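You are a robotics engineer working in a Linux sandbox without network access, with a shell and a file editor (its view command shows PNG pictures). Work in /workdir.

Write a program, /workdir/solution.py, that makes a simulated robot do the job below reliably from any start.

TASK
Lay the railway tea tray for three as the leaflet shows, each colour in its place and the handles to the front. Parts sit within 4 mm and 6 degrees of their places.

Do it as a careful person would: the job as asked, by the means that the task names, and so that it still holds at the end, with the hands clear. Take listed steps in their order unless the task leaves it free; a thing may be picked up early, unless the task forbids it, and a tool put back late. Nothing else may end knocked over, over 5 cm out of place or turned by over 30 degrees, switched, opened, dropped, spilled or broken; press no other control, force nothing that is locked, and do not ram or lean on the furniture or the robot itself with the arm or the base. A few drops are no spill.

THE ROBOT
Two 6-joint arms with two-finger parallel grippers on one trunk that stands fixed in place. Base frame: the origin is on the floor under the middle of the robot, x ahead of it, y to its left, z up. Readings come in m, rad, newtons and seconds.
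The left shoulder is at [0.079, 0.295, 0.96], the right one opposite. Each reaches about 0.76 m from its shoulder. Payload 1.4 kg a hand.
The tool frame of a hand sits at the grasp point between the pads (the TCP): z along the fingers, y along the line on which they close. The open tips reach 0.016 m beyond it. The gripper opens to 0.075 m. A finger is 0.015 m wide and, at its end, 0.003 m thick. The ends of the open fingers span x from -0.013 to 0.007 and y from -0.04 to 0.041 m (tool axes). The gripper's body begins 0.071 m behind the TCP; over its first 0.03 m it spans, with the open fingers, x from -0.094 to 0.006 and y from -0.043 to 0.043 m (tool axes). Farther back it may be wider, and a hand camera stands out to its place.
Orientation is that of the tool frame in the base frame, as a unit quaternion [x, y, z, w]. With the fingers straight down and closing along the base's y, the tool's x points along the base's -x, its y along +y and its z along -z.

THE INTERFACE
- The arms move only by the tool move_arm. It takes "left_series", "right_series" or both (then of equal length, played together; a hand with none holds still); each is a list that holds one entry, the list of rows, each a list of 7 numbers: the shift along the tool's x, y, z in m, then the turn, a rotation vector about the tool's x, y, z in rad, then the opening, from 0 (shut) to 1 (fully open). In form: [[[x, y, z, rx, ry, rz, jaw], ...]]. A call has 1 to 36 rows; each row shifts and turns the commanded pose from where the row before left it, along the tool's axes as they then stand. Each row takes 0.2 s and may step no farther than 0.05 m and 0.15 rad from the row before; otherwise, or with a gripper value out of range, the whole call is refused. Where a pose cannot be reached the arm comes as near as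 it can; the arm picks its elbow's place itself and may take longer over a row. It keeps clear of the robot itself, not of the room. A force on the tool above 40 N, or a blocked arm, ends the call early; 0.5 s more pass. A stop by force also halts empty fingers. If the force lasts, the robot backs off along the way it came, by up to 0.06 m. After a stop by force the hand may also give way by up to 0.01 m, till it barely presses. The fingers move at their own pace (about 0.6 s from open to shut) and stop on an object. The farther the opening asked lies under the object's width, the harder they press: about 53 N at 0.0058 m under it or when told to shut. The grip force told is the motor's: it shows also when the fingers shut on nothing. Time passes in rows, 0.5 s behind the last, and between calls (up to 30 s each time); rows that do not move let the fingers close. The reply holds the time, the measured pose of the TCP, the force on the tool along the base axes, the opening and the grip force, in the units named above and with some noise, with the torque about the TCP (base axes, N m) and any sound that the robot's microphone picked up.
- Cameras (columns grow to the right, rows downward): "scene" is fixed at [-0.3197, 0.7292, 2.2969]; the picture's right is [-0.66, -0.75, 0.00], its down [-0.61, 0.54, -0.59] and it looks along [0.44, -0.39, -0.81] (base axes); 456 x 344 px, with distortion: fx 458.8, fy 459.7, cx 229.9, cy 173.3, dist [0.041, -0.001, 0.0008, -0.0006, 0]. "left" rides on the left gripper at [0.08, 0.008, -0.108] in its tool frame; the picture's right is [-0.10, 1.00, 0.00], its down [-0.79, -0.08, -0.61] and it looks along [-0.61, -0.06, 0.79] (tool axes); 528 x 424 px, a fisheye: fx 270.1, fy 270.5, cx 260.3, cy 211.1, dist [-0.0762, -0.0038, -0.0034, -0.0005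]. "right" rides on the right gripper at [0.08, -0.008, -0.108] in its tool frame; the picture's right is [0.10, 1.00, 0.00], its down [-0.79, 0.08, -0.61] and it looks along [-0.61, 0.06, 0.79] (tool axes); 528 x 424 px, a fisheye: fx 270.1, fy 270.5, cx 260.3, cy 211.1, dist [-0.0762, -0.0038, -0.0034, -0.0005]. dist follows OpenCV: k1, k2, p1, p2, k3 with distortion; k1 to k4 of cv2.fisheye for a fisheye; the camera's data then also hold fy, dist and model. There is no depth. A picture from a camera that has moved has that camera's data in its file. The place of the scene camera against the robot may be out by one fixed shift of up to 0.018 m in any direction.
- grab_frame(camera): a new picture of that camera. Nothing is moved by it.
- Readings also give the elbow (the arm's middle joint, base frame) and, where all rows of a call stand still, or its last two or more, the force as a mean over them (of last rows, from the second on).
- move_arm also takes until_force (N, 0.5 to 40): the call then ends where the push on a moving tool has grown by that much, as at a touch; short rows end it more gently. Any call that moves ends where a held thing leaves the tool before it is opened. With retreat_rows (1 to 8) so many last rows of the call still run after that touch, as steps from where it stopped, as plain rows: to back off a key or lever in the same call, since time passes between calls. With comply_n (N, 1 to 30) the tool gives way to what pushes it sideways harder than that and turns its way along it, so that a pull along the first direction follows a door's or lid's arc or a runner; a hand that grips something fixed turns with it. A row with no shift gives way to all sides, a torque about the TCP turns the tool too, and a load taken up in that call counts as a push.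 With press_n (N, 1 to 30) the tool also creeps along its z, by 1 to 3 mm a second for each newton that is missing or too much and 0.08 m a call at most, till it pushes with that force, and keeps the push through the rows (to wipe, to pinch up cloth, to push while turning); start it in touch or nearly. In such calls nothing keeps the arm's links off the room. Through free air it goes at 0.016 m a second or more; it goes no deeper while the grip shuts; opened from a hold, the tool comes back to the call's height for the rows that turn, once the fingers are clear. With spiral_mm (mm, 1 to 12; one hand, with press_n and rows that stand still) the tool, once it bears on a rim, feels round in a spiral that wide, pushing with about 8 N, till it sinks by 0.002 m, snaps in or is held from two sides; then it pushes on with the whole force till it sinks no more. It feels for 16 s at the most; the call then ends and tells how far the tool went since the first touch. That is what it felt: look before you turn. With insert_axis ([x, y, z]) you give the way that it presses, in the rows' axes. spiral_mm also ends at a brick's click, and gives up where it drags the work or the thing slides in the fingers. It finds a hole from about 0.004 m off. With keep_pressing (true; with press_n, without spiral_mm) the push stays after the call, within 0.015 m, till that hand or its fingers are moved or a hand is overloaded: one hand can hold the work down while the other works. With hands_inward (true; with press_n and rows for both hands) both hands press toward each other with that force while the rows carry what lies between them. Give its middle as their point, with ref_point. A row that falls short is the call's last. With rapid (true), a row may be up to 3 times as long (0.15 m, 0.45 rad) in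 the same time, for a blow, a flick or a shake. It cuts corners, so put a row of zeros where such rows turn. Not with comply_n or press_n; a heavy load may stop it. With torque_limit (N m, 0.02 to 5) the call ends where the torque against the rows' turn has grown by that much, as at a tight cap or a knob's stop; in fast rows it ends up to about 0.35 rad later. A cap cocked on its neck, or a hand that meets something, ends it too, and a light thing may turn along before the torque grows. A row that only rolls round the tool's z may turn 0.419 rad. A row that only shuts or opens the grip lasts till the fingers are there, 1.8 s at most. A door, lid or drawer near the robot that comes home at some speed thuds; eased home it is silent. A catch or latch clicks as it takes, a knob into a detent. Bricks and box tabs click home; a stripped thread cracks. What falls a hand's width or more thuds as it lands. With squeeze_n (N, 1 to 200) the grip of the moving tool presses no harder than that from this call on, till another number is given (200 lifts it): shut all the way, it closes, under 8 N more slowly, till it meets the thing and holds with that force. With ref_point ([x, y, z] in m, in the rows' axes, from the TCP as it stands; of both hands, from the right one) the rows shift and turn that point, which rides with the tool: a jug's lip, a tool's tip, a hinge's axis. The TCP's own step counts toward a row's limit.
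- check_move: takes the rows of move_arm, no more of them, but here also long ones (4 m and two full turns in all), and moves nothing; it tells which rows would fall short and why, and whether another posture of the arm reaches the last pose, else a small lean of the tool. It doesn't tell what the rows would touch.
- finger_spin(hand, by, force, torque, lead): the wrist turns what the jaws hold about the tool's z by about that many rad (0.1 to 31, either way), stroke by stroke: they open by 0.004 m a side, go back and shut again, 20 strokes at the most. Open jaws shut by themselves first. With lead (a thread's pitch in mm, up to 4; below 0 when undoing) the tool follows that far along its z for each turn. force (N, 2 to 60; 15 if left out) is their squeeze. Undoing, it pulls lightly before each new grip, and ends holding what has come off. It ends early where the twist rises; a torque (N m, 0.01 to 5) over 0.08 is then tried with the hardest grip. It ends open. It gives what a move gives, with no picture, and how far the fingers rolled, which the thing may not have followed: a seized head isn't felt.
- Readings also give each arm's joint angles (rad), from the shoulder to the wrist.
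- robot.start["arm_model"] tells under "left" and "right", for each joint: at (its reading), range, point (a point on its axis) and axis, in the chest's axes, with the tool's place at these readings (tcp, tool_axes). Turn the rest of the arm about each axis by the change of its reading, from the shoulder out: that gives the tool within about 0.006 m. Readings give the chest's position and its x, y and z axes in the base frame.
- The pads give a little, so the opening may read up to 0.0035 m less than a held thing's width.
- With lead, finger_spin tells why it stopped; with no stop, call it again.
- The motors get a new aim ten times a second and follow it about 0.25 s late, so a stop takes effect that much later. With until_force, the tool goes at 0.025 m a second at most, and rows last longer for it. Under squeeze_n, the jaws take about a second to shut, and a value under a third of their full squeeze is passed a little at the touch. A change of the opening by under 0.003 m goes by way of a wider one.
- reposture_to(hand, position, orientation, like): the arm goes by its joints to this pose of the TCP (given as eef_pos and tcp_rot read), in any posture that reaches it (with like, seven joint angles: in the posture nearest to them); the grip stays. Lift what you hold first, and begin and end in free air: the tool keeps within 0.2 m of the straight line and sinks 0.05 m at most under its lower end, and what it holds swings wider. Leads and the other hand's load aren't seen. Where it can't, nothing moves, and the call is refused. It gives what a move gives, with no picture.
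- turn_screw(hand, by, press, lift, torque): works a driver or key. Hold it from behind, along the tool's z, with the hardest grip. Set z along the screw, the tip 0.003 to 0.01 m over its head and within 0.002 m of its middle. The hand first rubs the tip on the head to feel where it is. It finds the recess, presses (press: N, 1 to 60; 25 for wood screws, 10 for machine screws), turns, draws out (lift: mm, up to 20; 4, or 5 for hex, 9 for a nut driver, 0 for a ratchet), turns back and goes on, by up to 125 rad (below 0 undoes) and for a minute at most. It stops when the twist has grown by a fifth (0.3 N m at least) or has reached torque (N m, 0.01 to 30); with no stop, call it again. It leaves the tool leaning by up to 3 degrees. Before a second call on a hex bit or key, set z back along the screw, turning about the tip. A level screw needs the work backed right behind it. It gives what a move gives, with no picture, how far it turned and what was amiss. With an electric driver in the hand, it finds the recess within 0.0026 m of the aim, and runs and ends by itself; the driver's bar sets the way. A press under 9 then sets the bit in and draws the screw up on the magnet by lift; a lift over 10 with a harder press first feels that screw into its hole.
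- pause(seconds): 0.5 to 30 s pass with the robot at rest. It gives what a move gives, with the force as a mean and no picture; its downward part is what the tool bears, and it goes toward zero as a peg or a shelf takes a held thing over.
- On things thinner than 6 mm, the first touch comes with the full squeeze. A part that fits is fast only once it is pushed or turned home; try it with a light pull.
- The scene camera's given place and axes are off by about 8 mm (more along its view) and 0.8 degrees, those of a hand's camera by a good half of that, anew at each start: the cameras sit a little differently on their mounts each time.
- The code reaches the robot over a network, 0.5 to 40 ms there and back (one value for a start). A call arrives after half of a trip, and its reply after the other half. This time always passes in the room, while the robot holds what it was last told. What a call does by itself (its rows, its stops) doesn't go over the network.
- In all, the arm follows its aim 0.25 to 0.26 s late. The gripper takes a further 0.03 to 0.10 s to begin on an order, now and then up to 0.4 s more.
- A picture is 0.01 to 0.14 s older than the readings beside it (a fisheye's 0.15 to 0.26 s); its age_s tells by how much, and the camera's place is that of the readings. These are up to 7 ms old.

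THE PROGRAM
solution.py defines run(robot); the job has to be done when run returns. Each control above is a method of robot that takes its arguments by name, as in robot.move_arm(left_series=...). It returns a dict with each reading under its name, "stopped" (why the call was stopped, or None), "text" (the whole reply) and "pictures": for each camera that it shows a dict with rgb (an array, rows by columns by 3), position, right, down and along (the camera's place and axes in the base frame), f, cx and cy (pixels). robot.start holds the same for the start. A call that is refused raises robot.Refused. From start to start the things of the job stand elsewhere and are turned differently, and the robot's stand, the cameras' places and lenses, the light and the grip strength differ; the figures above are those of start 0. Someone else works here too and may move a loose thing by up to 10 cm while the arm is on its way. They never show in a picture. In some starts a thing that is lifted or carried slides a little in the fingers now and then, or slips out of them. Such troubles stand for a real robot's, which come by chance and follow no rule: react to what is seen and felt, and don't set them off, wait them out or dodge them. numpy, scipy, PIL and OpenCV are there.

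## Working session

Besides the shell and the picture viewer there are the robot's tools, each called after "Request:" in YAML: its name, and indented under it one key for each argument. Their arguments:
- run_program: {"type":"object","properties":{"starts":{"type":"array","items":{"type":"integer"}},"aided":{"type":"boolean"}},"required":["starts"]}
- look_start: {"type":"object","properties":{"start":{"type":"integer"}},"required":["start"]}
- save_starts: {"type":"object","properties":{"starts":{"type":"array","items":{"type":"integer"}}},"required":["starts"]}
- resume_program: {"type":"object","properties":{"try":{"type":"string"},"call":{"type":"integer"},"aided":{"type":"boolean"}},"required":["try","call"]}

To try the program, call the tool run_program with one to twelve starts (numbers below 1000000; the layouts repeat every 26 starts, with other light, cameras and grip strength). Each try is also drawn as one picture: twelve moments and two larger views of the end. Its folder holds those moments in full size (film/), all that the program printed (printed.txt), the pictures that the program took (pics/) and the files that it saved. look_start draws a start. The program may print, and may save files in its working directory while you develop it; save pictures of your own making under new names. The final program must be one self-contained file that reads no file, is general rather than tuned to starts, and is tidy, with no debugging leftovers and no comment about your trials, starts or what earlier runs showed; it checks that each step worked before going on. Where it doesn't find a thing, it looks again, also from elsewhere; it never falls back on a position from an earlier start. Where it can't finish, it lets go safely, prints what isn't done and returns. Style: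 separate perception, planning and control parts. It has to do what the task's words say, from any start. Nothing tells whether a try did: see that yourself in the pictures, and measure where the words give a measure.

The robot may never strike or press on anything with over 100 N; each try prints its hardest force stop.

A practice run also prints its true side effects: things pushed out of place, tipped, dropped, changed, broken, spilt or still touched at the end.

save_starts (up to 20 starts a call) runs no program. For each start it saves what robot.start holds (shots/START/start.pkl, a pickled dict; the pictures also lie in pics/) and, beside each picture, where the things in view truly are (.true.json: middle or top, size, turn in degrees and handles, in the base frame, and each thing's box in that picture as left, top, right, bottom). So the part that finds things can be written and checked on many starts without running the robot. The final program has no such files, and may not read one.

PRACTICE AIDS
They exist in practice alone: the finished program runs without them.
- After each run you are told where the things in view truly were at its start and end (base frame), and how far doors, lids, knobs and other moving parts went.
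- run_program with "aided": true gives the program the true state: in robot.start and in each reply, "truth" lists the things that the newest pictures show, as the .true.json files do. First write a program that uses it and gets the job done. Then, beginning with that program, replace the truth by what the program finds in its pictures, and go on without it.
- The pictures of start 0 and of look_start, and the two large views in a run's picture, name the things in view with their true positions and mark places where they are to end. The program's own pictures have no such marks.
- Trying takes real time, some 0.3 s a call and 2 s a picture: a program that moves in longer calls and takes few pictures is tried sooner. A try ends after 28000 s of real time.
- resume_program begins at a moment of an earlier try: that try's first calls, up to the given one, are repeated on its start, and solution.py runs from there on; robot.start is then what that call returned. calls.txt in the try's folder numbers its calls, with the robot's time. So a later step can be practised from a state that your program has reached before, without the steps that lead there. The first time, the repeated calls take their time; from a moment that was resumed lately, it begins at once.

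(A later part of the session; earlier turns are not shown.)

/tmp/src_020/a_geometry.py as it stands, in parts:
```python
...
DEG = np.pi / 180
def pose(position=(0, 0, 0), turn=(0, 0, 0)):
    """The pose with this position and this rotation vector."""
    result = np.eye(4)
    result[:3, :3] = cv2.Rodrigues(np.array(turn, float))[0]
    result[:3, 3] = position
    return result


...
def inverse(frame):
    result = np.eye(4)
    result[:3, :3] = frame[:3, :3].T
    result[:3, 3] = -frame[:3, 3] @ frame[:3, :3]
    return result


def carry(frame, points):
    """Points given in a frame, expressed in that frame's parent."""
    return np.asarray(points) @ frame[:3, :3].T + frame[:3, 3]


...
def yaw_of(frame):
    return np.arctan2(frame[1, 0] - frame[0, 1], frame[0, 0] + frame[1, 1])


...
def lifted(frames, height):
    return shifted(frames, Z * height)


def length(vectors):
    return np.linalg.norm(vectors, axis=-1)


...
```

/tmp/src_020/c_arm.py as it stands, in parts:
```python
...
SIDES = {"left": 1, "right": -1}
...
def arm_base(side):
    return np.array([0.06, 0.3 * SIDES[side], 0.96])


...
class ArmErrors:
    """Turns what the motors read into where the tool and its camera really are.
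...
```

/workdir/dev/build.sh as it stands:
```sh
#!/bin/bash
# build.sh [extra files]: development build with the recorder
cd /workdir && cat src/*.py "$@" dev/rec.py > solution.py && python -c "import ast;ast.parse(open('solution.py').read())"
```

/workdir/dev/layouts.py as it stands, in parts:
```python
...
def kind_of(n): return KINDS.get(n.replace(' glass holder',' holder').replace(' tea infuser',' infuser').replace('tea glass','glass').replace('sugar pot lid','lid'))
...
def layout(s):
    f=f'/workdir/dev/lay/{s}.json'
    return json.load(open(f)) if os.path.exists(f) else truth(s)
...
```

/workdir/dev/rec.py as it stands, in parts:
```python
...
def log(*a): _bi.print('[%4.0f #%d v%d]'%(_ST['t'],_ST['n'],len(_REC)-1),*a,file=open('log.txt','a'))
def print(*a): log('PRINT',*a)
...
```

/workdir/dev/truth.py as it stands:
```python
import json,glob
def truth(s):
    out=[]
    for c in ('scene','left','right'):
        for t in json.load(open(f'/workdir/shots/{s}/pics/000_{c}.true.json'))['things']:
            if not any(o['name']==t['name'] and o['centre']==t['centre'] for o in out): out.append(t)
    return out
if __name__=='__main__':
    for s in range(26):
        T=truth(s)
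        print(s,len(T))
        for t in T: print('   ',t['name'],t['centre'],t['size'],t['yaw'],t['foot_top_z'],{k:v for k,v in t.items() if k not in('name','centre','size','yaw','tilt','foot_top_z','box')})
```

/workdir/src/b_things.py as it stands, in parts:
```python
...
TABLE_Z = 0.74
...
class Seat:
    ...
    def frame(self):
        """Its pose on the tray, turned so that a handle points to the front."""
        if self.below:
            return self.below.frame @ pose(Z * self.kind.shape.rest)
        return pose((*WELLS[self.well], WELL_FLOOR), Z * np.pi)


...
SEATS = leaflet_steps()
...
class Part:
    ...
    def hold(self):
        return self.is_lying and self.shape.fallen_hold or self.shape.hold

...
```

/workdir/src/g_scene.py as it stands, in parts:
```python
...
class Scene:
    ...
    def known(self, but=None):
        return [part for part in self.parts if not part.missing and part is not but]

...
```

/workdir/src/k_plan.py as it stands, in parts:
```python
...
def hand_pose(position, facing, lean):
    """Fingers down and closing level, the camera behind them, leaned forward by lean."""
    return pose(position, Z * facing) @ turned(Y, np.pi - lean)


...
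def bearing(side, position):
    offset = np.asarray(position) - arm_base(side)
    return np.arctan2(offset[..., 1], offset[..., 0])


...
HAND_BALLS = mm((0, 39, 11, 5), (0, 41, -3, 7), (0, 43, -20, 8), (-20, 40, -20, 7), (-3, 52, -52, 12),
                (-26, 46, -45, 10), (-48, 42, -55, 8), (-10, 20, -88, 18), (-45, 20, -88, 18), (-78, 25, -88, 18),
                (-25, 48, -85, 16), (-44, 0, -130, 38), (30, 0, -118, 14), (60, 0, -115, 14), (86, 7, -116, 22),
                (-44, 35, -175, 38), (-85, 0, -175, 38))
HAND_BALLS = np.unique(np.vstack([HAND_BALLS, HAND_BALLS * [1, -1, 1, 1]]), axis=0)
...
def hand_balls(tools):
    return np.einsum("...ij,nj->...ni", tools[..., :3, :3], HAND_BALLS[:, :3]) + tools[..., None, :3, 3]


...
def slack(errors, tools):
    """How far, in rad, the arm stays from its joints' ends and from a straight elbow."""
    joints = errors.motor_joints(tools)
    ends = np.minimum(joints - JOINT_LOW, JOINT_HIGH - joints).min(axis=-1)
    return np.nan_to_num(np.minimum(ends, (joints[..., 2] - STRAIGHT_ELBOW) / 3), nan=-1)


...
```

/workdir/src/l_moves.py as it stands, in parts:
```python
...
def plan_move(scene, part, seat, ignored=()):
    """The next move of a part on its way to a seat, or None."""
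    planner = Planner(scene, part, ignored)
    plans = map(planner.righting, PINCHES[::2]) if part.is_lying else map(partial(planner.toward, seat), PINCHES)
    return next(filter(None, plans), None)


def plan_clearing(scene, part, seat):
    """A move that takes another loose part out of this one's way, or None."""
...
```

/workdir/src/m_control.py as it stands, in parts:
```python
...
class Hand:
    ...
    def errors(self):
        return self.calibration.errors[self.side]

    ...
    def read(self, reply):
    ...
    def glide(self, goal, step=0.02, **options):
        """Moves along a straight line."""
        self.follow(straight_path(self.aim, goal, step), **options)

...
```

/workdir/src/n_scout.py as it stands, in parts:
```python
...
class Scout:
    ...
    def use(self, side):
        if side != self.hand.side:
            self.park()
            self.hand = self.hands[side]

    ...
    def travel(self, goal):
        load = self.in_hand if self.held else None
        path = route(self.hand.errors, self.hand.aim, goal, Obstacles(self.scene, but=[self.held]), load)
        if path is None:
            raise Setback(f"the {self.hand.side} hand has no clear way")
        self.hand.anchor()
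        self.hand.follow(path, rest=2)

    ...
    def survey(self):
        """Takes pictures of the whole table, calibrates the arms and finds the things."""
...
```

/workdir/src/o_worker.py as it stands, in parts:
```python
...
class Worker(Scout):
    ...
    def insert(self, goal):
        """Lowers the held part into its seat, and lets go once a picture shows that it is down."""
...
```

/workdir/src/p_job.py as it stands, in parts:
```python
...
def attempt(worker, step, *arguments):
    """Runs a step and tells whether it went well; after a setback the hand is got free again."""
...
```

```bash
cd /workdir; python - <<'E'
import glob,os
from PIL import Image, ImageDraw
d='runs/028_start1024'
calls=[l.split() for l in open(d+'/calls.txt')]
g=[c for c in calls if c[3]=='grab_frame']
p=sorted(f for f in glob.glob(d+'/pics/*.png') if '000_' not in f)
print(len(g),len(p))
sel=[(c,f) for c,f in zip(g,p) if 540<float(c[1])<625]
W=Image.new('RGB',(528*3,424*((len(sel)+2)//3)))
for i,(c,f) in enumerate(sel):
    im=Image.open(f).convert('RGB');ImageDraw.Draw(im).text((5,5),' '.join(c[:2])+' '+os.path.basename(f),fill='yellow');W.paste(im,(528*(i%3),424*(i//3)))
W=W.resize((W.width*2//3,W.height*2//3));W.save('/tmp/m.png')
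print([(c[0],c[1],os.path.basename(f)) for c,f in sel])
E
cat dev/rec.py | head -80; cat dev/story.sh; ls -d runs/*start10 runs/*start36 2>/dev/null
```

```text
159 159
[('393', '550.3', '436_left.png'), ('397', '555.0', '440_left.png'), ('401', '559.0', '444_left.png'), ('405', '563.8', '448_left.png'), ('408', '567.5', '451_left.png'), ('411', '571.2', '454_left.png'), ('414', '574.5', '458_left.png'), ('420', '583.5', '464_left.png'), ('424', '587.7', '468_left.png'), ('428', '594.4', '472_left.png'), ('432', '599.0', '476_left.png'), ('436', '603.1', '480_left.png'), ('440', '607.8', '485_left.png'), ('443', '611.5', '488_left.png'), ('446', '615.8', '491_left.png'), ('449', '619.1', '494_left.png')]


# ---- development recorder ----
import pickle as _pk, time as _time, builtins as _bi
_REC=[];_MOV=[];_ST={'t':0,'n':0}
def log(*a): _bi.print('[%4.0f #%d v%d]'%(_ST['t'],_ST['n'],len(_REC)-1),*a,file=open('log.txt','a'))
def print(*a): log('PRINT',*a)
np.set_printoptions(precision=1,suppress=True,linewidth=200)
class _Robot:
    def __init__(s,r):
        s.r=r;s.start=r.start;s.Refused=r.Refused;s.truth=r.start.get('truth')
        for h in SIDES:
            if h not in s.start['pictures']: s.start['pictures'][h]=r.grab_frame(camera=h)['pictures'][h]
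    def __getattr__(s,n):
        def f(**k):
            r=getattr(s.r,n)(**k);s.last=r;_ST['n']+=1;_ST['t']=r.get('time_s',_ST['t']);s.truth=r.get('truth',s.truth)
            x=[l for l in r['text'].split('\n') if not l.startswith(('left_','right_','chest','time_s','taken','left joints allow','right joints allow','head pan','stops so far'))]
            if x or r['stopped']: log('REPLY',r['stopped'],x)
            return r
        return f
_look=Hand.look
def _look2(self):
    v=_look(self);v.number=len(_REC);J=_ST.get('job')
    st=None if J is None else dict(parts=[(None if p.frame is None else p.frame.copy(),p.missing,SEATS.index(p.seat) if p.seat else None) for p in J.scene.parts],held=J.scene.parts.index(J.held) if J.held else None,in_hand=J.in_hand,leaflet=J.scene.leaflet,nsurvey=len(J.scene.survey))
    _REC.append(dict(side=self.side,rgb=cv2.imencode('.png',self.robot.last['pictures'][self.side]['rgb'])[1],joints=v.joints,heading=v.heading,opening=v.opening,errors=self.errors.values,tray=self.calibration.tray,truth=self.robot.last.get('truth'),tag=_ST.get('tag'),t=_ST['t'],state=st,call=_ST['n']))
    return v
Hand.look=_look2
_send=Hand.send
def _send2(self,commands,*a,**k):
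    d=dict(side=self.side,q0=self.joints,c0=self.command,cs=np.array(commands),opening=self.opening,opt=k)
    try: return _send(self,commands,*a,**k)
    finally: _MOV.append(dict(d,q1=self.joints,n=_ST['n'],force=self.force))
Hand.send=_send2
_init=Worker.__init__
def _init2(self,r): _init(self,r);_ST['job']=self
Worker.__init__=_init2
_run=run
def run(robot):
    t=_time.process_time()
    try: _run(_Robot(robot))
    finally: log('END cpu %.0f'%(_time.process_time()-t));_pk.dump(_REC,open('rec.pkl','wb'));_pk.dump(_MOV,open('mov.pkl','wb'))
#!/bin/bash
# story.sh run: the run's events in short
grep "PRINT\|=====\|found.*tilt" $1/log.txt | awk 'NR>11' | sed -E 's/^\[ *[0-9]+ #[0-9]+ v([0-9]+)\] /\1 /; s/PRINT (Setback: )?/!/; s/ \([a-z]+ well\)//; s/===== //; s/ cost [0-9.]+//; s/(True|False) \[[^]]*\] \[[^]]*\]/\1/; s/ is no longer where it was./ gone/; s/stopped in row [0-9]+ \([a-z]+ hand\): //; s/the held thing left the tool./SLIP/; s/found ([a-z]+)[a-z ]* \[[^]]*\] tilt/found \1/; s/ (infuser|holder)//g; s/ (l)eft lean| (r)ight lean/ \1\2/; s/ True//; s/ False/ relay/; s/share //; s/ +$//; s/the //' | grep -v '!harness\.' | tr '\n' '|'; echo
runs/011_start10
runs/014_start10
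runs/015_start10
runs/016_start10
runs/017_start10
runs/018_start10
```

View /tmp/m.png

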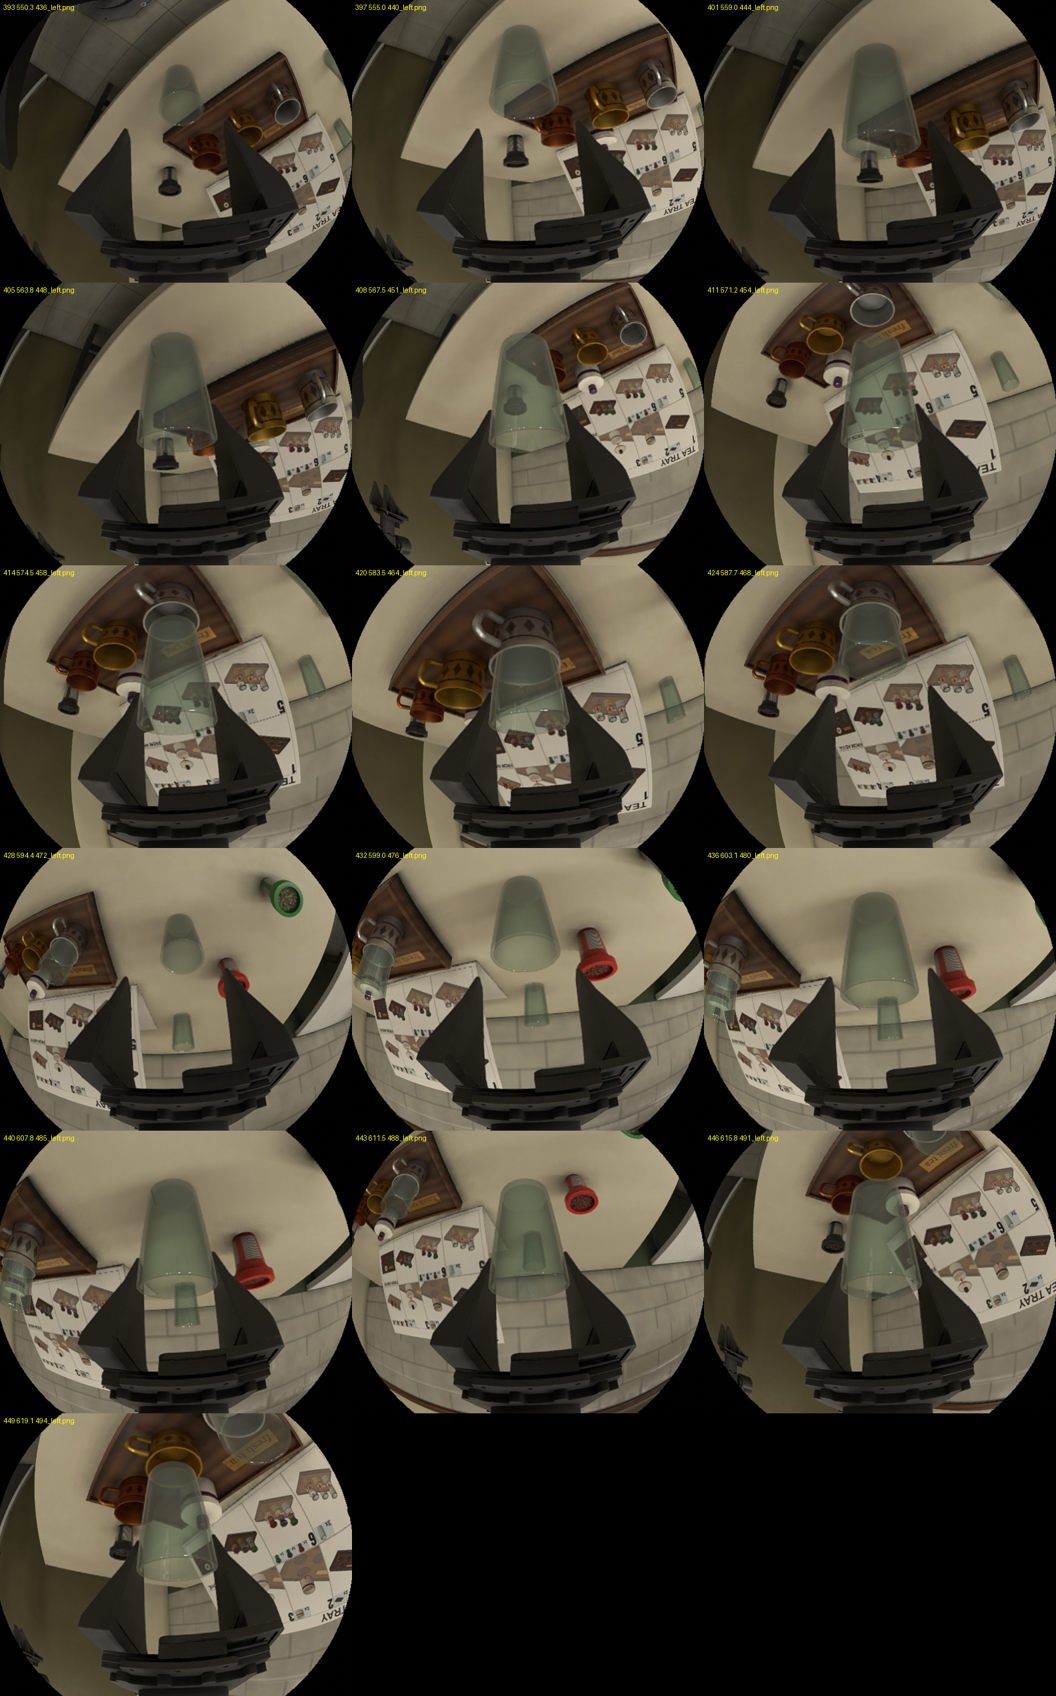

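```bash
cd /workdir; cat > dev/span.py <<'E'
import glob,os,sys
from PIL import Image, ImageDraw
d=sys.argv[1];a,b=map(float,sys.argv[2:4])
calls=[l.split() for l in open(d+'/calls.txt')]
g=[c for c in calls if c[3]=='grab_frame']
p=sorted((f for f in glob.glob(d+'/pics/*.png') if '/000_' not in f),key=lambda f:int(os.path.basename(f).split('_')[0]))
sel=[(c,f) for c,f in zip(g[::-1],p[::-1]) if a<float(c[1])<b][::-1]
W=Image.new('RGB',(528*3,424*((len(sel)+2)//3)))
for i,(c,f) in enumerate(sel):
    im=Image.open(f).convert('RGB');ImageDraw.Draw(im).text((5,5),' '.join(c[:2])+' '+os.path.basename(f),fill='yellow');W.paste(im,(528*(i%3),424*(i//3)))
W.save('/tmp/m.png')
E
python dev/span.py runs/028_start1024 635 680; grep -A14 "===== glass (right" runs/018_start10/log.txt | cut -c1-200; grep -A14 "===== glass (right" runs/017_start10/log.txt | cut -c1-200; grep -n "GLASS\b\|GLASS =" -A6 src/b_things.py | head -60
```

```text
[ 498 #324 v108] ===== glass (right well) left lean 75 cost 11.7 False [826.  333.1] [ 405.  -182.3]  
[ 502 #326 v109] aim [ 1.7  0.6 -0.2] share 0.85 turn -0.0
[ 506 #329 v110] aim [-3.1 -0.3  0.1] share 0.87 turn -0.0
[ 511 #334 v111] aim [-0.6  0.6 -0.3] share 0.88 turn -0.0
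[ 515 #336 v111] opening 52.8 [-0.1  0.4  0.1] [ 0.7  0.6 -0.6]
[ 515 #337 v112] held [79.2 -0.3 40. ] change [-1.1 -0.3 -0.1] axis [-0.1  0.1] share 0.95
[ 517 #339 v113] held [79.1 -0.4 40.3] change [ 0.2 -0.1  0. ] axis [3.  0.4] share 0.92
[ 523 #341 v114] held [79.3 -0.8 39.8] change [-0.6  0.1 -0.1] axis [ 1.3 -1. ] share 0.95
[ 526 #343 v115] held [79.2 -0.6 40.2] change [ 0.4 -0.1  0. ] axis [ 0.6 -1.3] share 0.86
[ 534 #348 v115] ===== glass (right well) right lean 30 cost 1.3 True [ 404.7 -183.1] [548.8 -39.1]  
[ 545 #351 v116] aim [1.8 0.1 1.9] share 0.72 turn 0.0
[ 548 #354 v117] aim [-0.4 -0.2 -0.5] share 0.78 turn -0.0
[ 551 #357 v118] aim [ 0.2 -0.3 -0.5] share 0.77 turn -0.0
[ 556 #360 v118] opening 54.5 [-0.5 -0.6 -0.9] [-0.4 -0.6 -1. ]
[ 556 #361 v119] held [39.6 -0.2 69.8] change [ 0.2 -0.2 -0.2] axis [0.1 0.2] share 0.82
[ 558 #363 v120] held [39.6 -0.  69.5] change [-0.2  0.1  0.3] axis [0.5 0.2] share 0.71
[ 561 #365 v121] held [40.2 -0.1 69.5] change [-0.3 -0.4 -0.3] axis [0.8 0.9] share 0.87
[ 563 #367 v122] held [40.1 -0.2 69.6] change [ 0.1  0.  -0.1] axis [0.7 0.5] share 0.93
[ 571 #375 v122] tray [-0.2 -0.5  0.5] hover [ 0.8 -3.2 -1.2] settled [ 0.3 -0.3  0.4]
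[ 577 #378 v123] held [41.2 -0.5 68.8] change [-0.9 -1.1  0.1] axis [0.1 0.4] share 0.81
[ 577 #378 v123] mid [-1.1  1.6  2.1] down [-0.   1.1  3.8] [0.4 0.6 0.8] seen [-0.9  0.1  4.9] high 4.1
[ 580 #381 v124] review glass (right well) [-0.2  0.5] z 0.6 [-0.4  0.4  0. ] share 0.78/92 True
[ 582 #382 v124] ===== green infuser (left well) left lean 30 cost 1.2 True [472.5 483.5] [548.6 144.9]  
[ 590 #385 v125] aim [0.6 0.8 0.1] share 0.93 turn -0.0
126:GLASS = Shape(mm((22.6, 0), (28.1, 91.7)),
127-              [(mm(22.5, 0), NEAR, OUT, ANY), (mm(27.6, 91.7), WHOLE, OUT, ANY)],
128-              Hold(*mm(81, 55)), rest=0.009, sink=0.047, play=0.004, proof=0.35, fallen=86.6 * DEG, opaque=False)
129-INFUSER = Shape(mm((17.7, 0), (20.9, 40.2), (23.9, 55.1), (28.9, 55.1), (28.9, 66.3)),
130-                [(mm(17.7, 0), NEAR, OUT, ANY), (mm(28.9, 55.1), NEAR, OUT, ANY), (mm(28.9, 66.3), FAR, OUT, ANY),
131-                 (mm(21.9, 66.3), WHOLE, OUT, BRIGHTER), (mm(20.9, 40.2), NEAR, DOWN, BRIGHTER)],
132-                Hold(*mm(62, 57.5, 8)), rest=0.0362, sink=0.056, play=0.006, proof=0.42, fallen=78.5 * DEG)
--
154:TEA_GLASS = Kind("glass", GLASS, [(mm(20, 92), TINT), (mm(17, 40), TINT), (mm(15, 4), TINT)], TINT)
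155:SEATED_GLASS = Kind("glass in a holder", GLASS, [(mm(12, 47), VEIL)])
156-HOLDERS = {"left": holder("silver", SILVER, GREY), "middle": holder("brass", BRASS, BRASS),
157-           "right": holder("copper", COPPER, COPPER)}
158-INFUSERS = {"left": infuser("green", GREEN), "middle": infuser("black", BLACK), "right": infuser("red", RED)}
159-
160-
161-@dataclass(frozen=True, eq=False)
--
183:    glasses = [Seat(TEA_GLASS, seat.well, seat) for seat in holders]
184-    infusers = [Seat(INFUSERS[seat.well], seat.well, seat) for seat in glasses]
185-    return [pot, Seat(POT_LID, "back", pot), *holders, *glasses, *infusers]
186-
187-
188-SEATS = leaflet_steps()
189-
```

View /tmp/m.png

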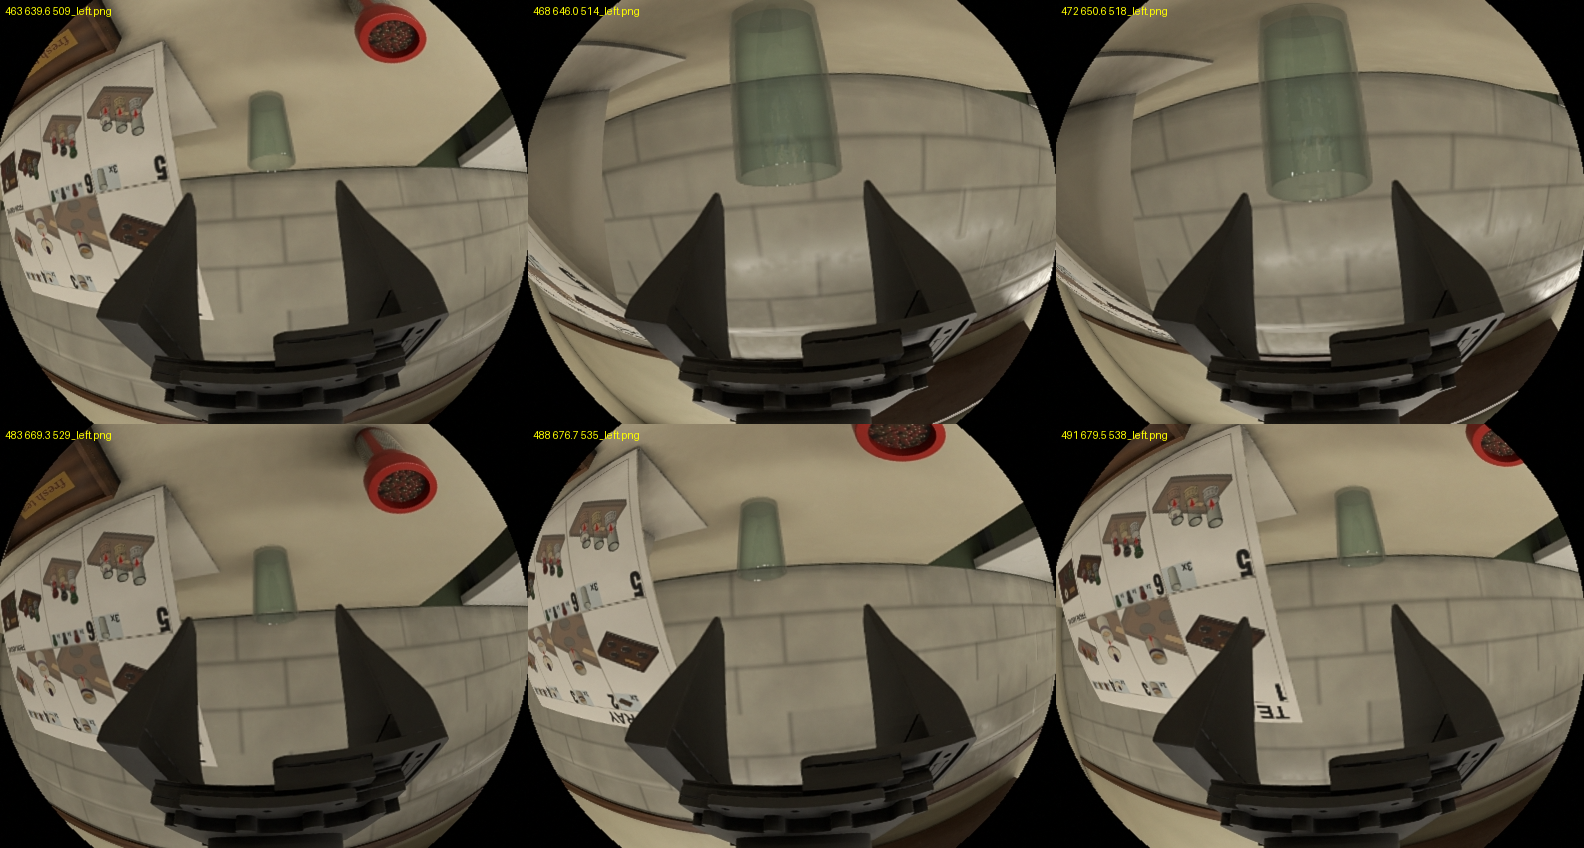

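```bash
cd /workdir; cat dev/lib.py | head -30; for r in 011 014 015 016 017 018; do echo == $r; grep -A5 "===== glass.*\[8[0-9][0-9]" runs/${r}_start10/log.txt | cut -c1-150; done; cat > /tmp/r.py <<'E'
exec(open('/workdir/dev/lib.py').read())
E=ArmErrors('left')
for h in (0.075,0.081,0.086,0.09):
  for lean in (69,75,78,81,84,90):
    out=[]
    for sl in (0.06,0.03,0.0):
        xs=np.arange(.75,.86,.0005)
        T=np.array([hand_pose((x,.33,TABLE_Z+h),np.arctan2(.03,.76),lean*DEG)@pose(-Z*0.016) for x in xs])
        ok=slack(E,T)>sl
        out.append(xs[ok].max())
    t=T[ok][-1]
    print(h,lean,np.round(out,4),'table gap %.1f'%(((hand_balls(t)[:,2]-HAND_BALLS[:,3]).min()-TABLE_Z)*1e3))
E
python /tmp/r.py; grep -n "FINGER\b" -B2 -A3 src/*.py | head -60
```

```text
import glob,pickle,sys,time
for f in sorted(glob.glob('/workdir/src/[a-z]_*.py')): exec(compile(open(f).read(),f,'exec'))
np.set_printoptions(precision=2,suppress=True,linewidth=190)
_lens={}
def mkview(r,h,errors,prev=None):
    p=r['pictures'][h];m=r['move']
    if not _lens: _lens[0]=Fisheye(p)
    C=pose(p['position']);C[:3,:3]=np.array([p['right'],p['down'],p['along']]).T
    M=C@inverse(camera_mount(h));M[:3,3]=m[h+'_eef_pos'];q=joints_for(h,M)
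    hd=np.zeros(6) if prev is None else np.nan_to_num(np.tanh((q-joints_for(h,between(tool_pose(h,q),tool_pose(h,prev.joints),.15)))/.004))
    v=View(p['rgb'],_lens[0],errors,q,hd,m[h+'_opening']);v.rgb=p['rgb'];v.truth=r.get('truth');return v
def loadviews(path,cal):
    L=pickle.load(open(path+'/log.pkl','rb'));V={h:[] for h in SIDES}
    for r in L:
        for h in SIDES:
            if h in r['pictures']: V[h].append(mkview(r,h,cal.errors[h],V[h][-1] if V[h] else None))
    return V
def draw(view,outs,sc=2,crop=None):
    im=cv2.resize(np.clip(255*(view.colour/1.5).clip(0)**.8,0,255).astype('u1')[...,::-1],None,fx=sc,fy=sc,interpolation=cv2.INTER_CUBIC)
    for k,(frame,o) in enumerate(outs):
        for u in view.pixels(carry(frame,o.points if hasattr(o,'points') else o)):
            cv2.circle(im,tuple(int(a) for a in np.round(((u+.5)*sc-.5)*8)),5,[(0,255,0),(255,0,255),(0,255,255)][k%3],-1,cv2.LINE_AA,3)
    if crop is not None:
        c,w=crop;c=(view.pixels(c)+.5)*sc;im=cv2.getRectSubPix(im,(w,w),(float(c[0]),float(c[1])))
    return np.ascontiguousarray(im[::-1,::-1])
def sheet(ims,cols,name='a'):
    ims=list(ims)
    while len(ims)%cols: ims.append(ims[0]*0)
    cv2.imwrite(f'/workdir/view/{name}.png',np.vstack([np.hstack(ims[i:i+cols]) for i in range(0,len(ims),cols)]))
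import json
== 011
== 014
== 015
== 016
== 017
== 018
[ 498 #324 v108] ===== glass (right well) left lean 75 cost 11.7 False [826.  333.1] [ 405.  -182.3]  
[ 502 #326 v109] aim [ 1.7  0.6 -0.2] share 0.85 turn -0.0
[ 506 #329 v110] aim [-3.1 -0.3  0.1] share 0.87 turn -0.0
[ 511 #334 v111] aim [-0.6  0.6 -0.3] share 0.88 turn -0.0
[ 515 #336 v111] opening 52.8 [-0.1  0.4  0.1] [ 0.7  0.6 -0.6]
[ 515 #337 v112] held [79.2 -0.3 40. ] change [-1.1 -0.3 -0.1] axis [-0.1  0.1] share 0.95
0.075 69 [0.82 0.82 0.82] table gap 20.0
0.075 75 [0.83 0.83 0.83] table gap 4.1
0.075 78 [0.83 0.83 0.83] table gap -3.7
0.075 81 [0.84 0.84 0.84] table gap -11.3
0.075 84 [0.84 0.84 0.84] table gap -18.7
0.075 90 [0.84 0.84 0.84] table gap -33.0
0.081 69 [0.82 0.82 0.82] table gap 26.0
0.081 75 [0.83 0.83 0.83] table gap 10.1
0.081 78 [0.83 0.83 0.84] table gap 2.3
0.081 81 [0.84 0.84 0.84] table gap -5.3
0.081 84 [0.84 0.84 0.84] table gap -12.7
0.081 90 [0.84 0.84 0.84] table gap -27.0
0.086 69 [0.82 0.82 0.82] table gap 31.0
0.086 75 [0.83 0.83 0.83] table gap 15.1
0.086 78 [0.83 0.84 0.84] table gap 7.3
0.086 81 [0.84 0.84 0.84] table gap -0.3
0.086 84 [0.84 0.84 0.84] table gap -7.7
0.086 90 [0.84 0.84 0.84] table gap -22.0
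0.09 69 [0.82 0.82 0.82] table gap 35.0
0.09 75 [0.83 0.83 0.83] table gap 19.1
0.09 78 [0.83 0.84 0.84] table gap 11.3
0.09 81 [0.84 0.84 0.84] table gap 3.7
0.09 84 [0.84 0.84 0.84] table gap -3.7
0.09 90 [0.84 0.84 0.84] table gap -18.0
src/d_views.py-4-
src/d_views.py-5-# Corners of a finger in the tool frame, y counted outward from its pad.
src/d_views.py:6:FINGER = np.array([(-54.8, 1, -52.1), (-4.4, 0, 15.3), (5.5, 0, 13.2), (6.3, 2.6, 12.4), (6.9, 7.3, -15.3),
src/d_views.py-7-                   (5.3, 25.4, -54.2), (7, 25, -72), (-70, 25, -75), (-70, 0, -75)]) / 1000
src/d_views.py-8-
src/d_views.py-9-
--
src/d_views.py-65-
src/d_views.py-66-    def finger(self, sign):
src/d_views.py:67:        return (FINGER + Y * self.opening / 2) * [1, sign, 1]
src/d_views.py-68-
src/d_views.py-69-    def pixels(self, points):
src/d_views.py-70-        return self.lens.pixels(carry(inverse(self.camera), points))
--
src/l_moves.py-184-def release_height(shape, in_hand):
src/l_moves.py-185-    """How high over its seat a part is let go, so that neither it nor a fingertip presses a loose fit aside."""
src/l_moves.py:186:    tips = carry(inverse(in_hand), FINGER[1:3])[:, 2]
src/l_moves.py-187-    return 0 if shape.is_close_fit else np.clip(shape.sink - tips.min(), 0.001, 0.006)
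src/l_moves.py-188-
src/l_moves.py-189-grep: runs/014_start10/log.txt: No such file or directory
grep: runs/015_start10/log.txt: No such file or directory
```

```bash
cd /workdir; sed -i 's/np.round(out,4)/np.round(np.array(out)*1e3,1)/' /tmp/r.py; python /tmp/r.py; cat dev/rec.py | grep -c . ; ls runs/018_start10 runs/017_start10; grep "=====" runs/017_start10/log.txt | tail -8; python - <<'E'
import json,glob,sys
sys.path.insert(0,'/workdir/dev')
exec(open('/workdir/dev/layouts.py').read().split("if __name__")[0])
R=[]
for s in range(26):
    for t in layout(s):
        if kind_of(t['name']):
            c=np.array(t['centre'][:2]);R.append((min(np.hypot(*(c-[.06,.3])),np.hypot(*(c-[.06,-.3]))),s,t['name'],c))
for r in sorted(R,key=lambda r:-r[0])[:22]: print('%.3f'%r[0],*r[1:])
E
```

```text
0.075 69 [816.5 818.5 819. ] table gap 20.0
0.075 75 [828.5 830.  830.5] table gap 4.1
0.075 78 [833.  834.5 835. ] table gap -3.7
0.075 81 [836.5 838.  838.5] table gap -11.3
0.075 84 [838.5 840.5 841. ] table gap -18.7
0.075 90 [840.5 842.  842.5] table gap -33.0
0.081 69 [817.  818.5 819. ] table gap 26.0
0.081 75 [829.  830.5 831. ] table gap 10.1
0.081 78 [833.5 835.  835.5] table gap 2.3
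0.081 81 [837.  838.5 839. ] table gap -5.3
0.081 84 [839.5 841.  841.5] table gap -12.7
0.081 90 [841.5 843.  843.5] table gap -27.0
0.086 69 [817.  818.5 819. ] table gap 31.0
0.086 75 [829.  830.5 831. ] table gap 15.1
0.086 78 [833.5 835.5 836. ] table gap 7.3
0.086 81 [837.5 839.  839.5] table gap -0.3
0.086 84 [840.  841.5 842. ] table gap -7.7
0.086 90 [842.5 844.  844.5] table gap -22.0
0.09 69 [817.  818.5 819. ] table gap 35.0
0.09 75 [829.  831.  831.5] table gap 19.1
0.09 78 [834.  835.5 836. ] table gap 11.3
0.09 81 [838.  839.5 840. ] table gap 3.7
0.09 84 [840.5 842.  842.5] table gap -3.7
0.09 90 [843.  844.5 845. ] table gap -18.0
39
runs/017_start10:
calls.txt
film
film.png
log.txt
mov.pkl
pics
printed.txt
rec.pkl
solution.py

runs/018_start10:
calls.txt
film
film.png
log.txt
mov.pkl
pics
printed.txt
rec.pkl
solution.py
0.762 10 tea glass [0.82 0.33]
0.732 20 tea glass [ 0.79 -0.29]
0.711 0 black tea infuser [ 0.77 -0.38]
0.699 7 black tea infuser [ 0.75 -0.4 ]
0.695 5 tea glass [ 0.76 -0.28]
0.685 20 tea glass [0.74 0.3 ]
0.680 11 tea glass [0.73 0.19]
0.678 0 tea glass [0.74 0.33]
0.668 19 green tea infuser [0.72 0.2 ]
0.664 1 tea glass [0.72 0.31]
0.656 25 sugar pot [ 0.65 -0.59]
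0.651 21 black tea infuser [ 0.71 -0.33]
0.650 1 sugar pot lid [0.69 0.44]
0.648 20 black tea infuser [ 0.69 -0.46]
0.642 5 tea glass [0.7  0.31]
0.631 4 tea glass [0.68 0.19]
0.625 23 black tea infuser [ 0.66 -0.46]
0.622 22 tea glass [ 0.64 -0.52]
0.621 17 black tea infuser [ 0.68 -0.37]
0.619 14 tea glass [0.67 0.2 ]
0.617 12 sugar pot lid [0.67 0.4 ]
0.612 3 sugar pot lid [0.62 0.55]
```

```bash
cd /workdir; sed -n 1,135p src/b_things.py; bash dev/build.sh
```

```text
# ---------------------------------------------------------------------------
# The things of the job. A thing's frame lies in the middle of its foot, z up.
# ---------------------------------------------------------------------------

TABLE_Z = 0.74
TABLE_MIDDLE, TABLE_HALF = np.array([0.62, -0.05]), np.array([0.3, 0.6])  # roughly, for sampling its colour
TABLE_BOUNDS = np.array([[-0.22, -0.66], [0.51, 0.66]])  # about the tray

TRAY_HALF = np.array([0.098, 0.1453])
TRAY_TOP, TRAY_BOTTOM, DECK, WELL_FLOOR = 0.0243, 0.0025, 0.017, 0.01
LABEL = np.array([[0.042, 0.0197, 0.018], [0.068, 0.11, 0.018]])
WELL_RADIUS = 0.029
WELLS = {"left": (-0.026, 0.092), "middle": (-0.026, 0.0), "right": (-0.026, -0.092), "back": (0.052, -0.046)}

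LEAFLET_HALF = 0.21
LEAFLET_RISE = np.array([0.149, 0, 0.265])  # from the middle of its lower edge to that of the upper
LEAFLET_FACING = np.cross(unit(LEAFLET_RISE), Y)
LEAFLET_DEPTH = 0.2


@dataclass(frozen=True)
class Paint:
    """A range of colours, measured against the table's colour; the hue is in degrees."""
    hue: float
    hue_width: float
    strength: tuple
    light: tuple = (0.08, 2.0)

    def covers(self, colour):
        red, green, blue = np.moveaxis(np.log(colour + 0.02), -1, 0)
        hue, strength = np.arctan2(blue - green, red - green), np.hypot(blue - green, red - green)
        light = colour.mean(axis=-1)
        return ((np.abs(wrapped(hue - self.hue * DEG)) <= self.hue_width * DEG)
                & (self.strength[0] <= strength) & (strength < self.strength[1])
                & (self.light[0] < light) & (light < self.light[1]))


RED, GREEN, BLACK = Paint(-2, 18, (0.4, 3)), Paint(-142, 25, (0.25, 3)), Paint(0, 180, (0, 0.25), (0.05, 0.45))
BRASS, COPPER = Paint(-78, 14, (0.4, 4)), Paint(-45, 15, (0.5, 3))
SILVER, CHINA = Paint(112, 35, (0.045, 0.25), (0.3, 1.25)), Paint(108, 35, (0.03, 0.25), (0.55, 1.4))
PURPLE, SUGAR, TINT = Paint(50, 30, (0.1, 1.5)), Paint(-57, 14, (0.25, 0.9), (0.2, 1.2)), Paint(-170, 35, (0.04, 0.25))
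WHITE, GREY = Paint(0, 180, (0, 0.15), (0.7, 3)), Paint(0, 180, (0, 0.2), (0.25, 0.85))
VEIL = Paint(-110, 115, (0, 0.2), (0.28, 0.7))  # metal seen through glass
TEA, TABLE = Paint(0, 180, (0, 1), (0.05, 0.7)), Paint(0, 180, (0, 0.05), (0.65, 1.5))

# Mixes of red, green and blue in which an edge may show.
ANY, BRIGHTER, REDDER = np.zeros(3), np.array([0.3, 0.5, 0.2]), np.array([1.0, 0, -1.0])
# Ways across a circular edge, as (outward, upward).
OUT, UP, DOWN = (1, 0), (0, 1), (0, -1)
# Arcs of a circle, by how squarely they face an eye above it; from below, all of it counts.
NEAR, FAR, WHOLE, UNDER = (0.1, 1), (-1, 0.1), (-1, 1), (1, -1)


def mm(*values):
    return np.array(values, float) / 1000


@dataclass(frozen=True)
class Hold:
    """Where the fingers close on a part."""
    height: float
    width: float
    pinch: float = 0.0  # how far beyond the TCP that is, to keep the fingertips off what is below


@dataclass(frozen=True, eq=False)
class Shape:
    """A turned part. Its profile, circles and handle are given as (radius, height)."""
    profile: np.ndarray
    circles: list  # each with its arc, the way across it and the mix of colours that rises that way
    hold: Hold
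    rest: float  # its height over the foot of what it is seated in
    sink: float  # how deep it goes into its seat
    play: float  # the gap all round its foot as it enters the seat
    proof: float  # the least share of its outline that it shows where it is
    fallen: float  # its tilt when it has fallen over
    righted: float = 0.0  # the tilt at which it is then let go to come onto its foot
    fallen_hold: Hold = None
    handle: np.ndarray = field(default_factory=mm)  # stands out along x
    pattern: list = field(default_factory=list)  # the corners of dark patches on its wall
    opaque: bool = True

    @property
    def height(self):
        return self.profile[-1, 1]

    @property
    def is_close_fit(self):
        return self.play < 0.002

    def underside(self, frames):
        """The height of its lowest point at one pose, or at each of many."""
        (radii, heights), tilt = self.profile.T, tilt_of(frames)[..., None]
        return frames[..., 2, 3] + (heights * np.cos(tilt) - radii * np.sin(tilt)).min(axis=-1)

    def tipped(self, tilt):
        """Its pose on the ground with its top tipped toward x and its middle over the origin."""
        frame = turned(Y, tilt) @ pose(-Z * self.height / 2)
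        return lifted(frame, -self.underside(frame))

    def is_steady(self, frame):
        return min(tilt_of(frame), abs(tilt_of(frame) - self.fallen)) < 20 * DEG


def all_round(corners, count):
    return [carry(turned(Z, (index + 0.5) * 2 * np.pi / count), corners) for index in range(count)]


PART_RADIUS, WIRE_RADIUS = 0.0295, 0.0028
POT = Shape(mm((28, 0), (28, 51)),
            [(mm(27.8, 0.4), NEAR, OUT, ANY), (mm(28, 51), FAR, OUT, ANY), (mm(24.6, 51), WHOLE, OUT, BRIGHTER),
             (mm(28, 43), NEAR, UP, BRIGHTER), (mm(28, 35.3), NEAR, DOWN, BRIGHTER)],
            Hold(*mm(38, 55.5)), rest=0, sink=DECK - WELL_FLOOR, play=0.001, proof=0.37, fallen=90 * DEG)
LID = Shape(mm((22.5, 0), (23, 7.4), (28.3, 7.4), (29.4, 11.6), (7.7, 16.1), (8.8, 28), (8, 31.3)),
            [(mm(22.5, 0), UNDER, OUT, ANY), (mm(28.3, 7.4), NEAR, OUT, ANY), (mm(29.4, 11.6), WHOLE, OUT, ANY),
             (mm(7.7, 16.1), NEAR, OUT, BRIGHTER), (mm(8, 31.3), FAR, OUT, BRIGHTER)],
            Hold(*mm(24, 17, 8)), rest=0.044, sink=0.008, play=0.0013, proof=0.42, fallen=137 * DEG,
            righted=62 * DEG, fallen_hold=Hold(*mm(9.5, 58)))
HOLDER = Shape(mm((27.7, 0), (27.7, 8), (26.2, 14), (27.3, 17), (29.2, 54)),
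               [(mm(27.7, 0.5), NEAR, OUT, ANY), (mm(29.2, 54), FAR, OUT, ANY), (mm(27.1, 54), NEAR, OUT, BRIGHTER),
                (mm(28.8, 45.9), NEAR, UP, BRIGHTER), (mm(28.8, 43.9), NEAR, DOWN, BRIGHTER),
                (mm(27.5, 20.4), NEAR, UP, BRIGHTER), (mm(27.5, 18.5), NEAR, DOWN, BRIGHTER)],
               Hold(*mm(43, 57)), rest=0, sink=DECK - WELL_FLOOR, play=0.001, proof=0.27, fallen=88.4 * DEG,
               handle=mm((32, 49.3), (48.7, 51.7), (54.7, 46.1), (52.1, 28.1), (47.6, 24.4), (31, 21.5)),
               pattern=all_round(mm((28.8, 0, 41.2), (27.8, 4.7, 32.1), (27.6, 0, 23), (27.8, -4.7, 32.1)), 12))
GLASS = Shape(mm((22.6, 0), (28.1, 91.7)),
              [(mm(22.5, 0), NEAR, OUT, ANY), (mm(27.6, 91.7), WHOLE, OUT, ANY)],
              Hold(*mm(81, 55)), rest=0.009, sink=0.047, play=0.004, proof=0.35, fallen=86.6 * DEG, opaque=False)
INFUSER = Shape(mm((17.7, 0), (20.9, 40.2), (23.9, 55.1), (28.9, 55.1), (28.9, 66.3)),
                [(mm(17.7, 0), NEAR, OUT, ANY), (mm(28.9, 55.1), NEAR, OUT, ANY), (mm(28.9, 66.3), FAR, OUT, ANY),
                 (mm(21.9, 66.3), WHOLE, OUT, BRIGHTER), (mm(20.9, 40.2), NEAR, DOWN, BRIGHTER)],
                Hold(*mm(62, 57.5, 8)), rest=0.0362, sink=0.056, play=0.006, proof=0.42, fallen=78.5 * DEG)


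@dataclass(frozen=True, eq=False)
```

```bash
cd /workdir; cat > dev/far.py <<'E'

# ---- harness: only the farthest part, or a probe of the camera's size ----
def _probe(w):
    w.use('left');h=w.hand
    for lean in (80,90):
        top=hand_pose((.76,.40,TABLE_Z+.19),bearing('left',(.76,.40,0)),lean*DEG)
        w.travel(top)
        low=(hand_balls(top)[:,2]-HAND_BALLS[:,3]).min()-TABLE_Z
        for gap in np.arange(.015,-.022,-.003):
            h.glide(lifted(top,gap-low),.01,free=gap>.008,rest=3)
            t=h.tool
            log('probe lean',lean,'aim gap %.0f'%(gap*1e3),'gap %.1f'%(((hand_balls(t)[:,2]-HAND_BALLS[:,3]).min()-TABLE_Z)*1e3),'cam %.1f'%(((t@h.errors.mount)[2,3]-TABLE_Z)*1e3),h.force)
            if abs(h.force[2])>22: break
        h.glide(top,free=False)
def _far(w,part):
    S=w.scene;seat=[s for s in SEATS if s.kind is part.kind][-1]
    for _ in range(5):
        if part.missing: attempt(w,w.find_nearby,part)
        if part.missing: break
        t=plan_move(S,part,seat) or plan_clearing(S,part,seat)
        if not t: print('no plan',part.frame[:2,3]*1e3);return
        log('pinch %.0f'%(carry(inverse(t.grip),Z*t.part.hold.height)[2]*1e3),w.calibration.errors[t.side].values[6:]*1e3)
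        if t.final: t.final=False;t.goal=pose([*(arm_base(t.side)[:2]+(part.frame[:2,3]-arm_base(t.side)[:2])*.93),TABLE_Z])@pose(turn=Z*yaw_of(part.stance))
        if attempt(w,carry_out,w,t,seat) and t.part is part: print('FETCHED');return
def run(robot):
    w=Worker(robot);w.survey()
    r=lambda p:min(length((p.frame[:3,3]-arm_base(s))[:2]) for s in SIDES)
    part=max(w.scene.known(),key=r)
    if r(part)>.69: _far(w,part)
    else: attempt(w,_probe,w)
    attempt(w,w.park)
E
bash dev/build.sh dev/far.py && echo ok
```

```text
ok
```

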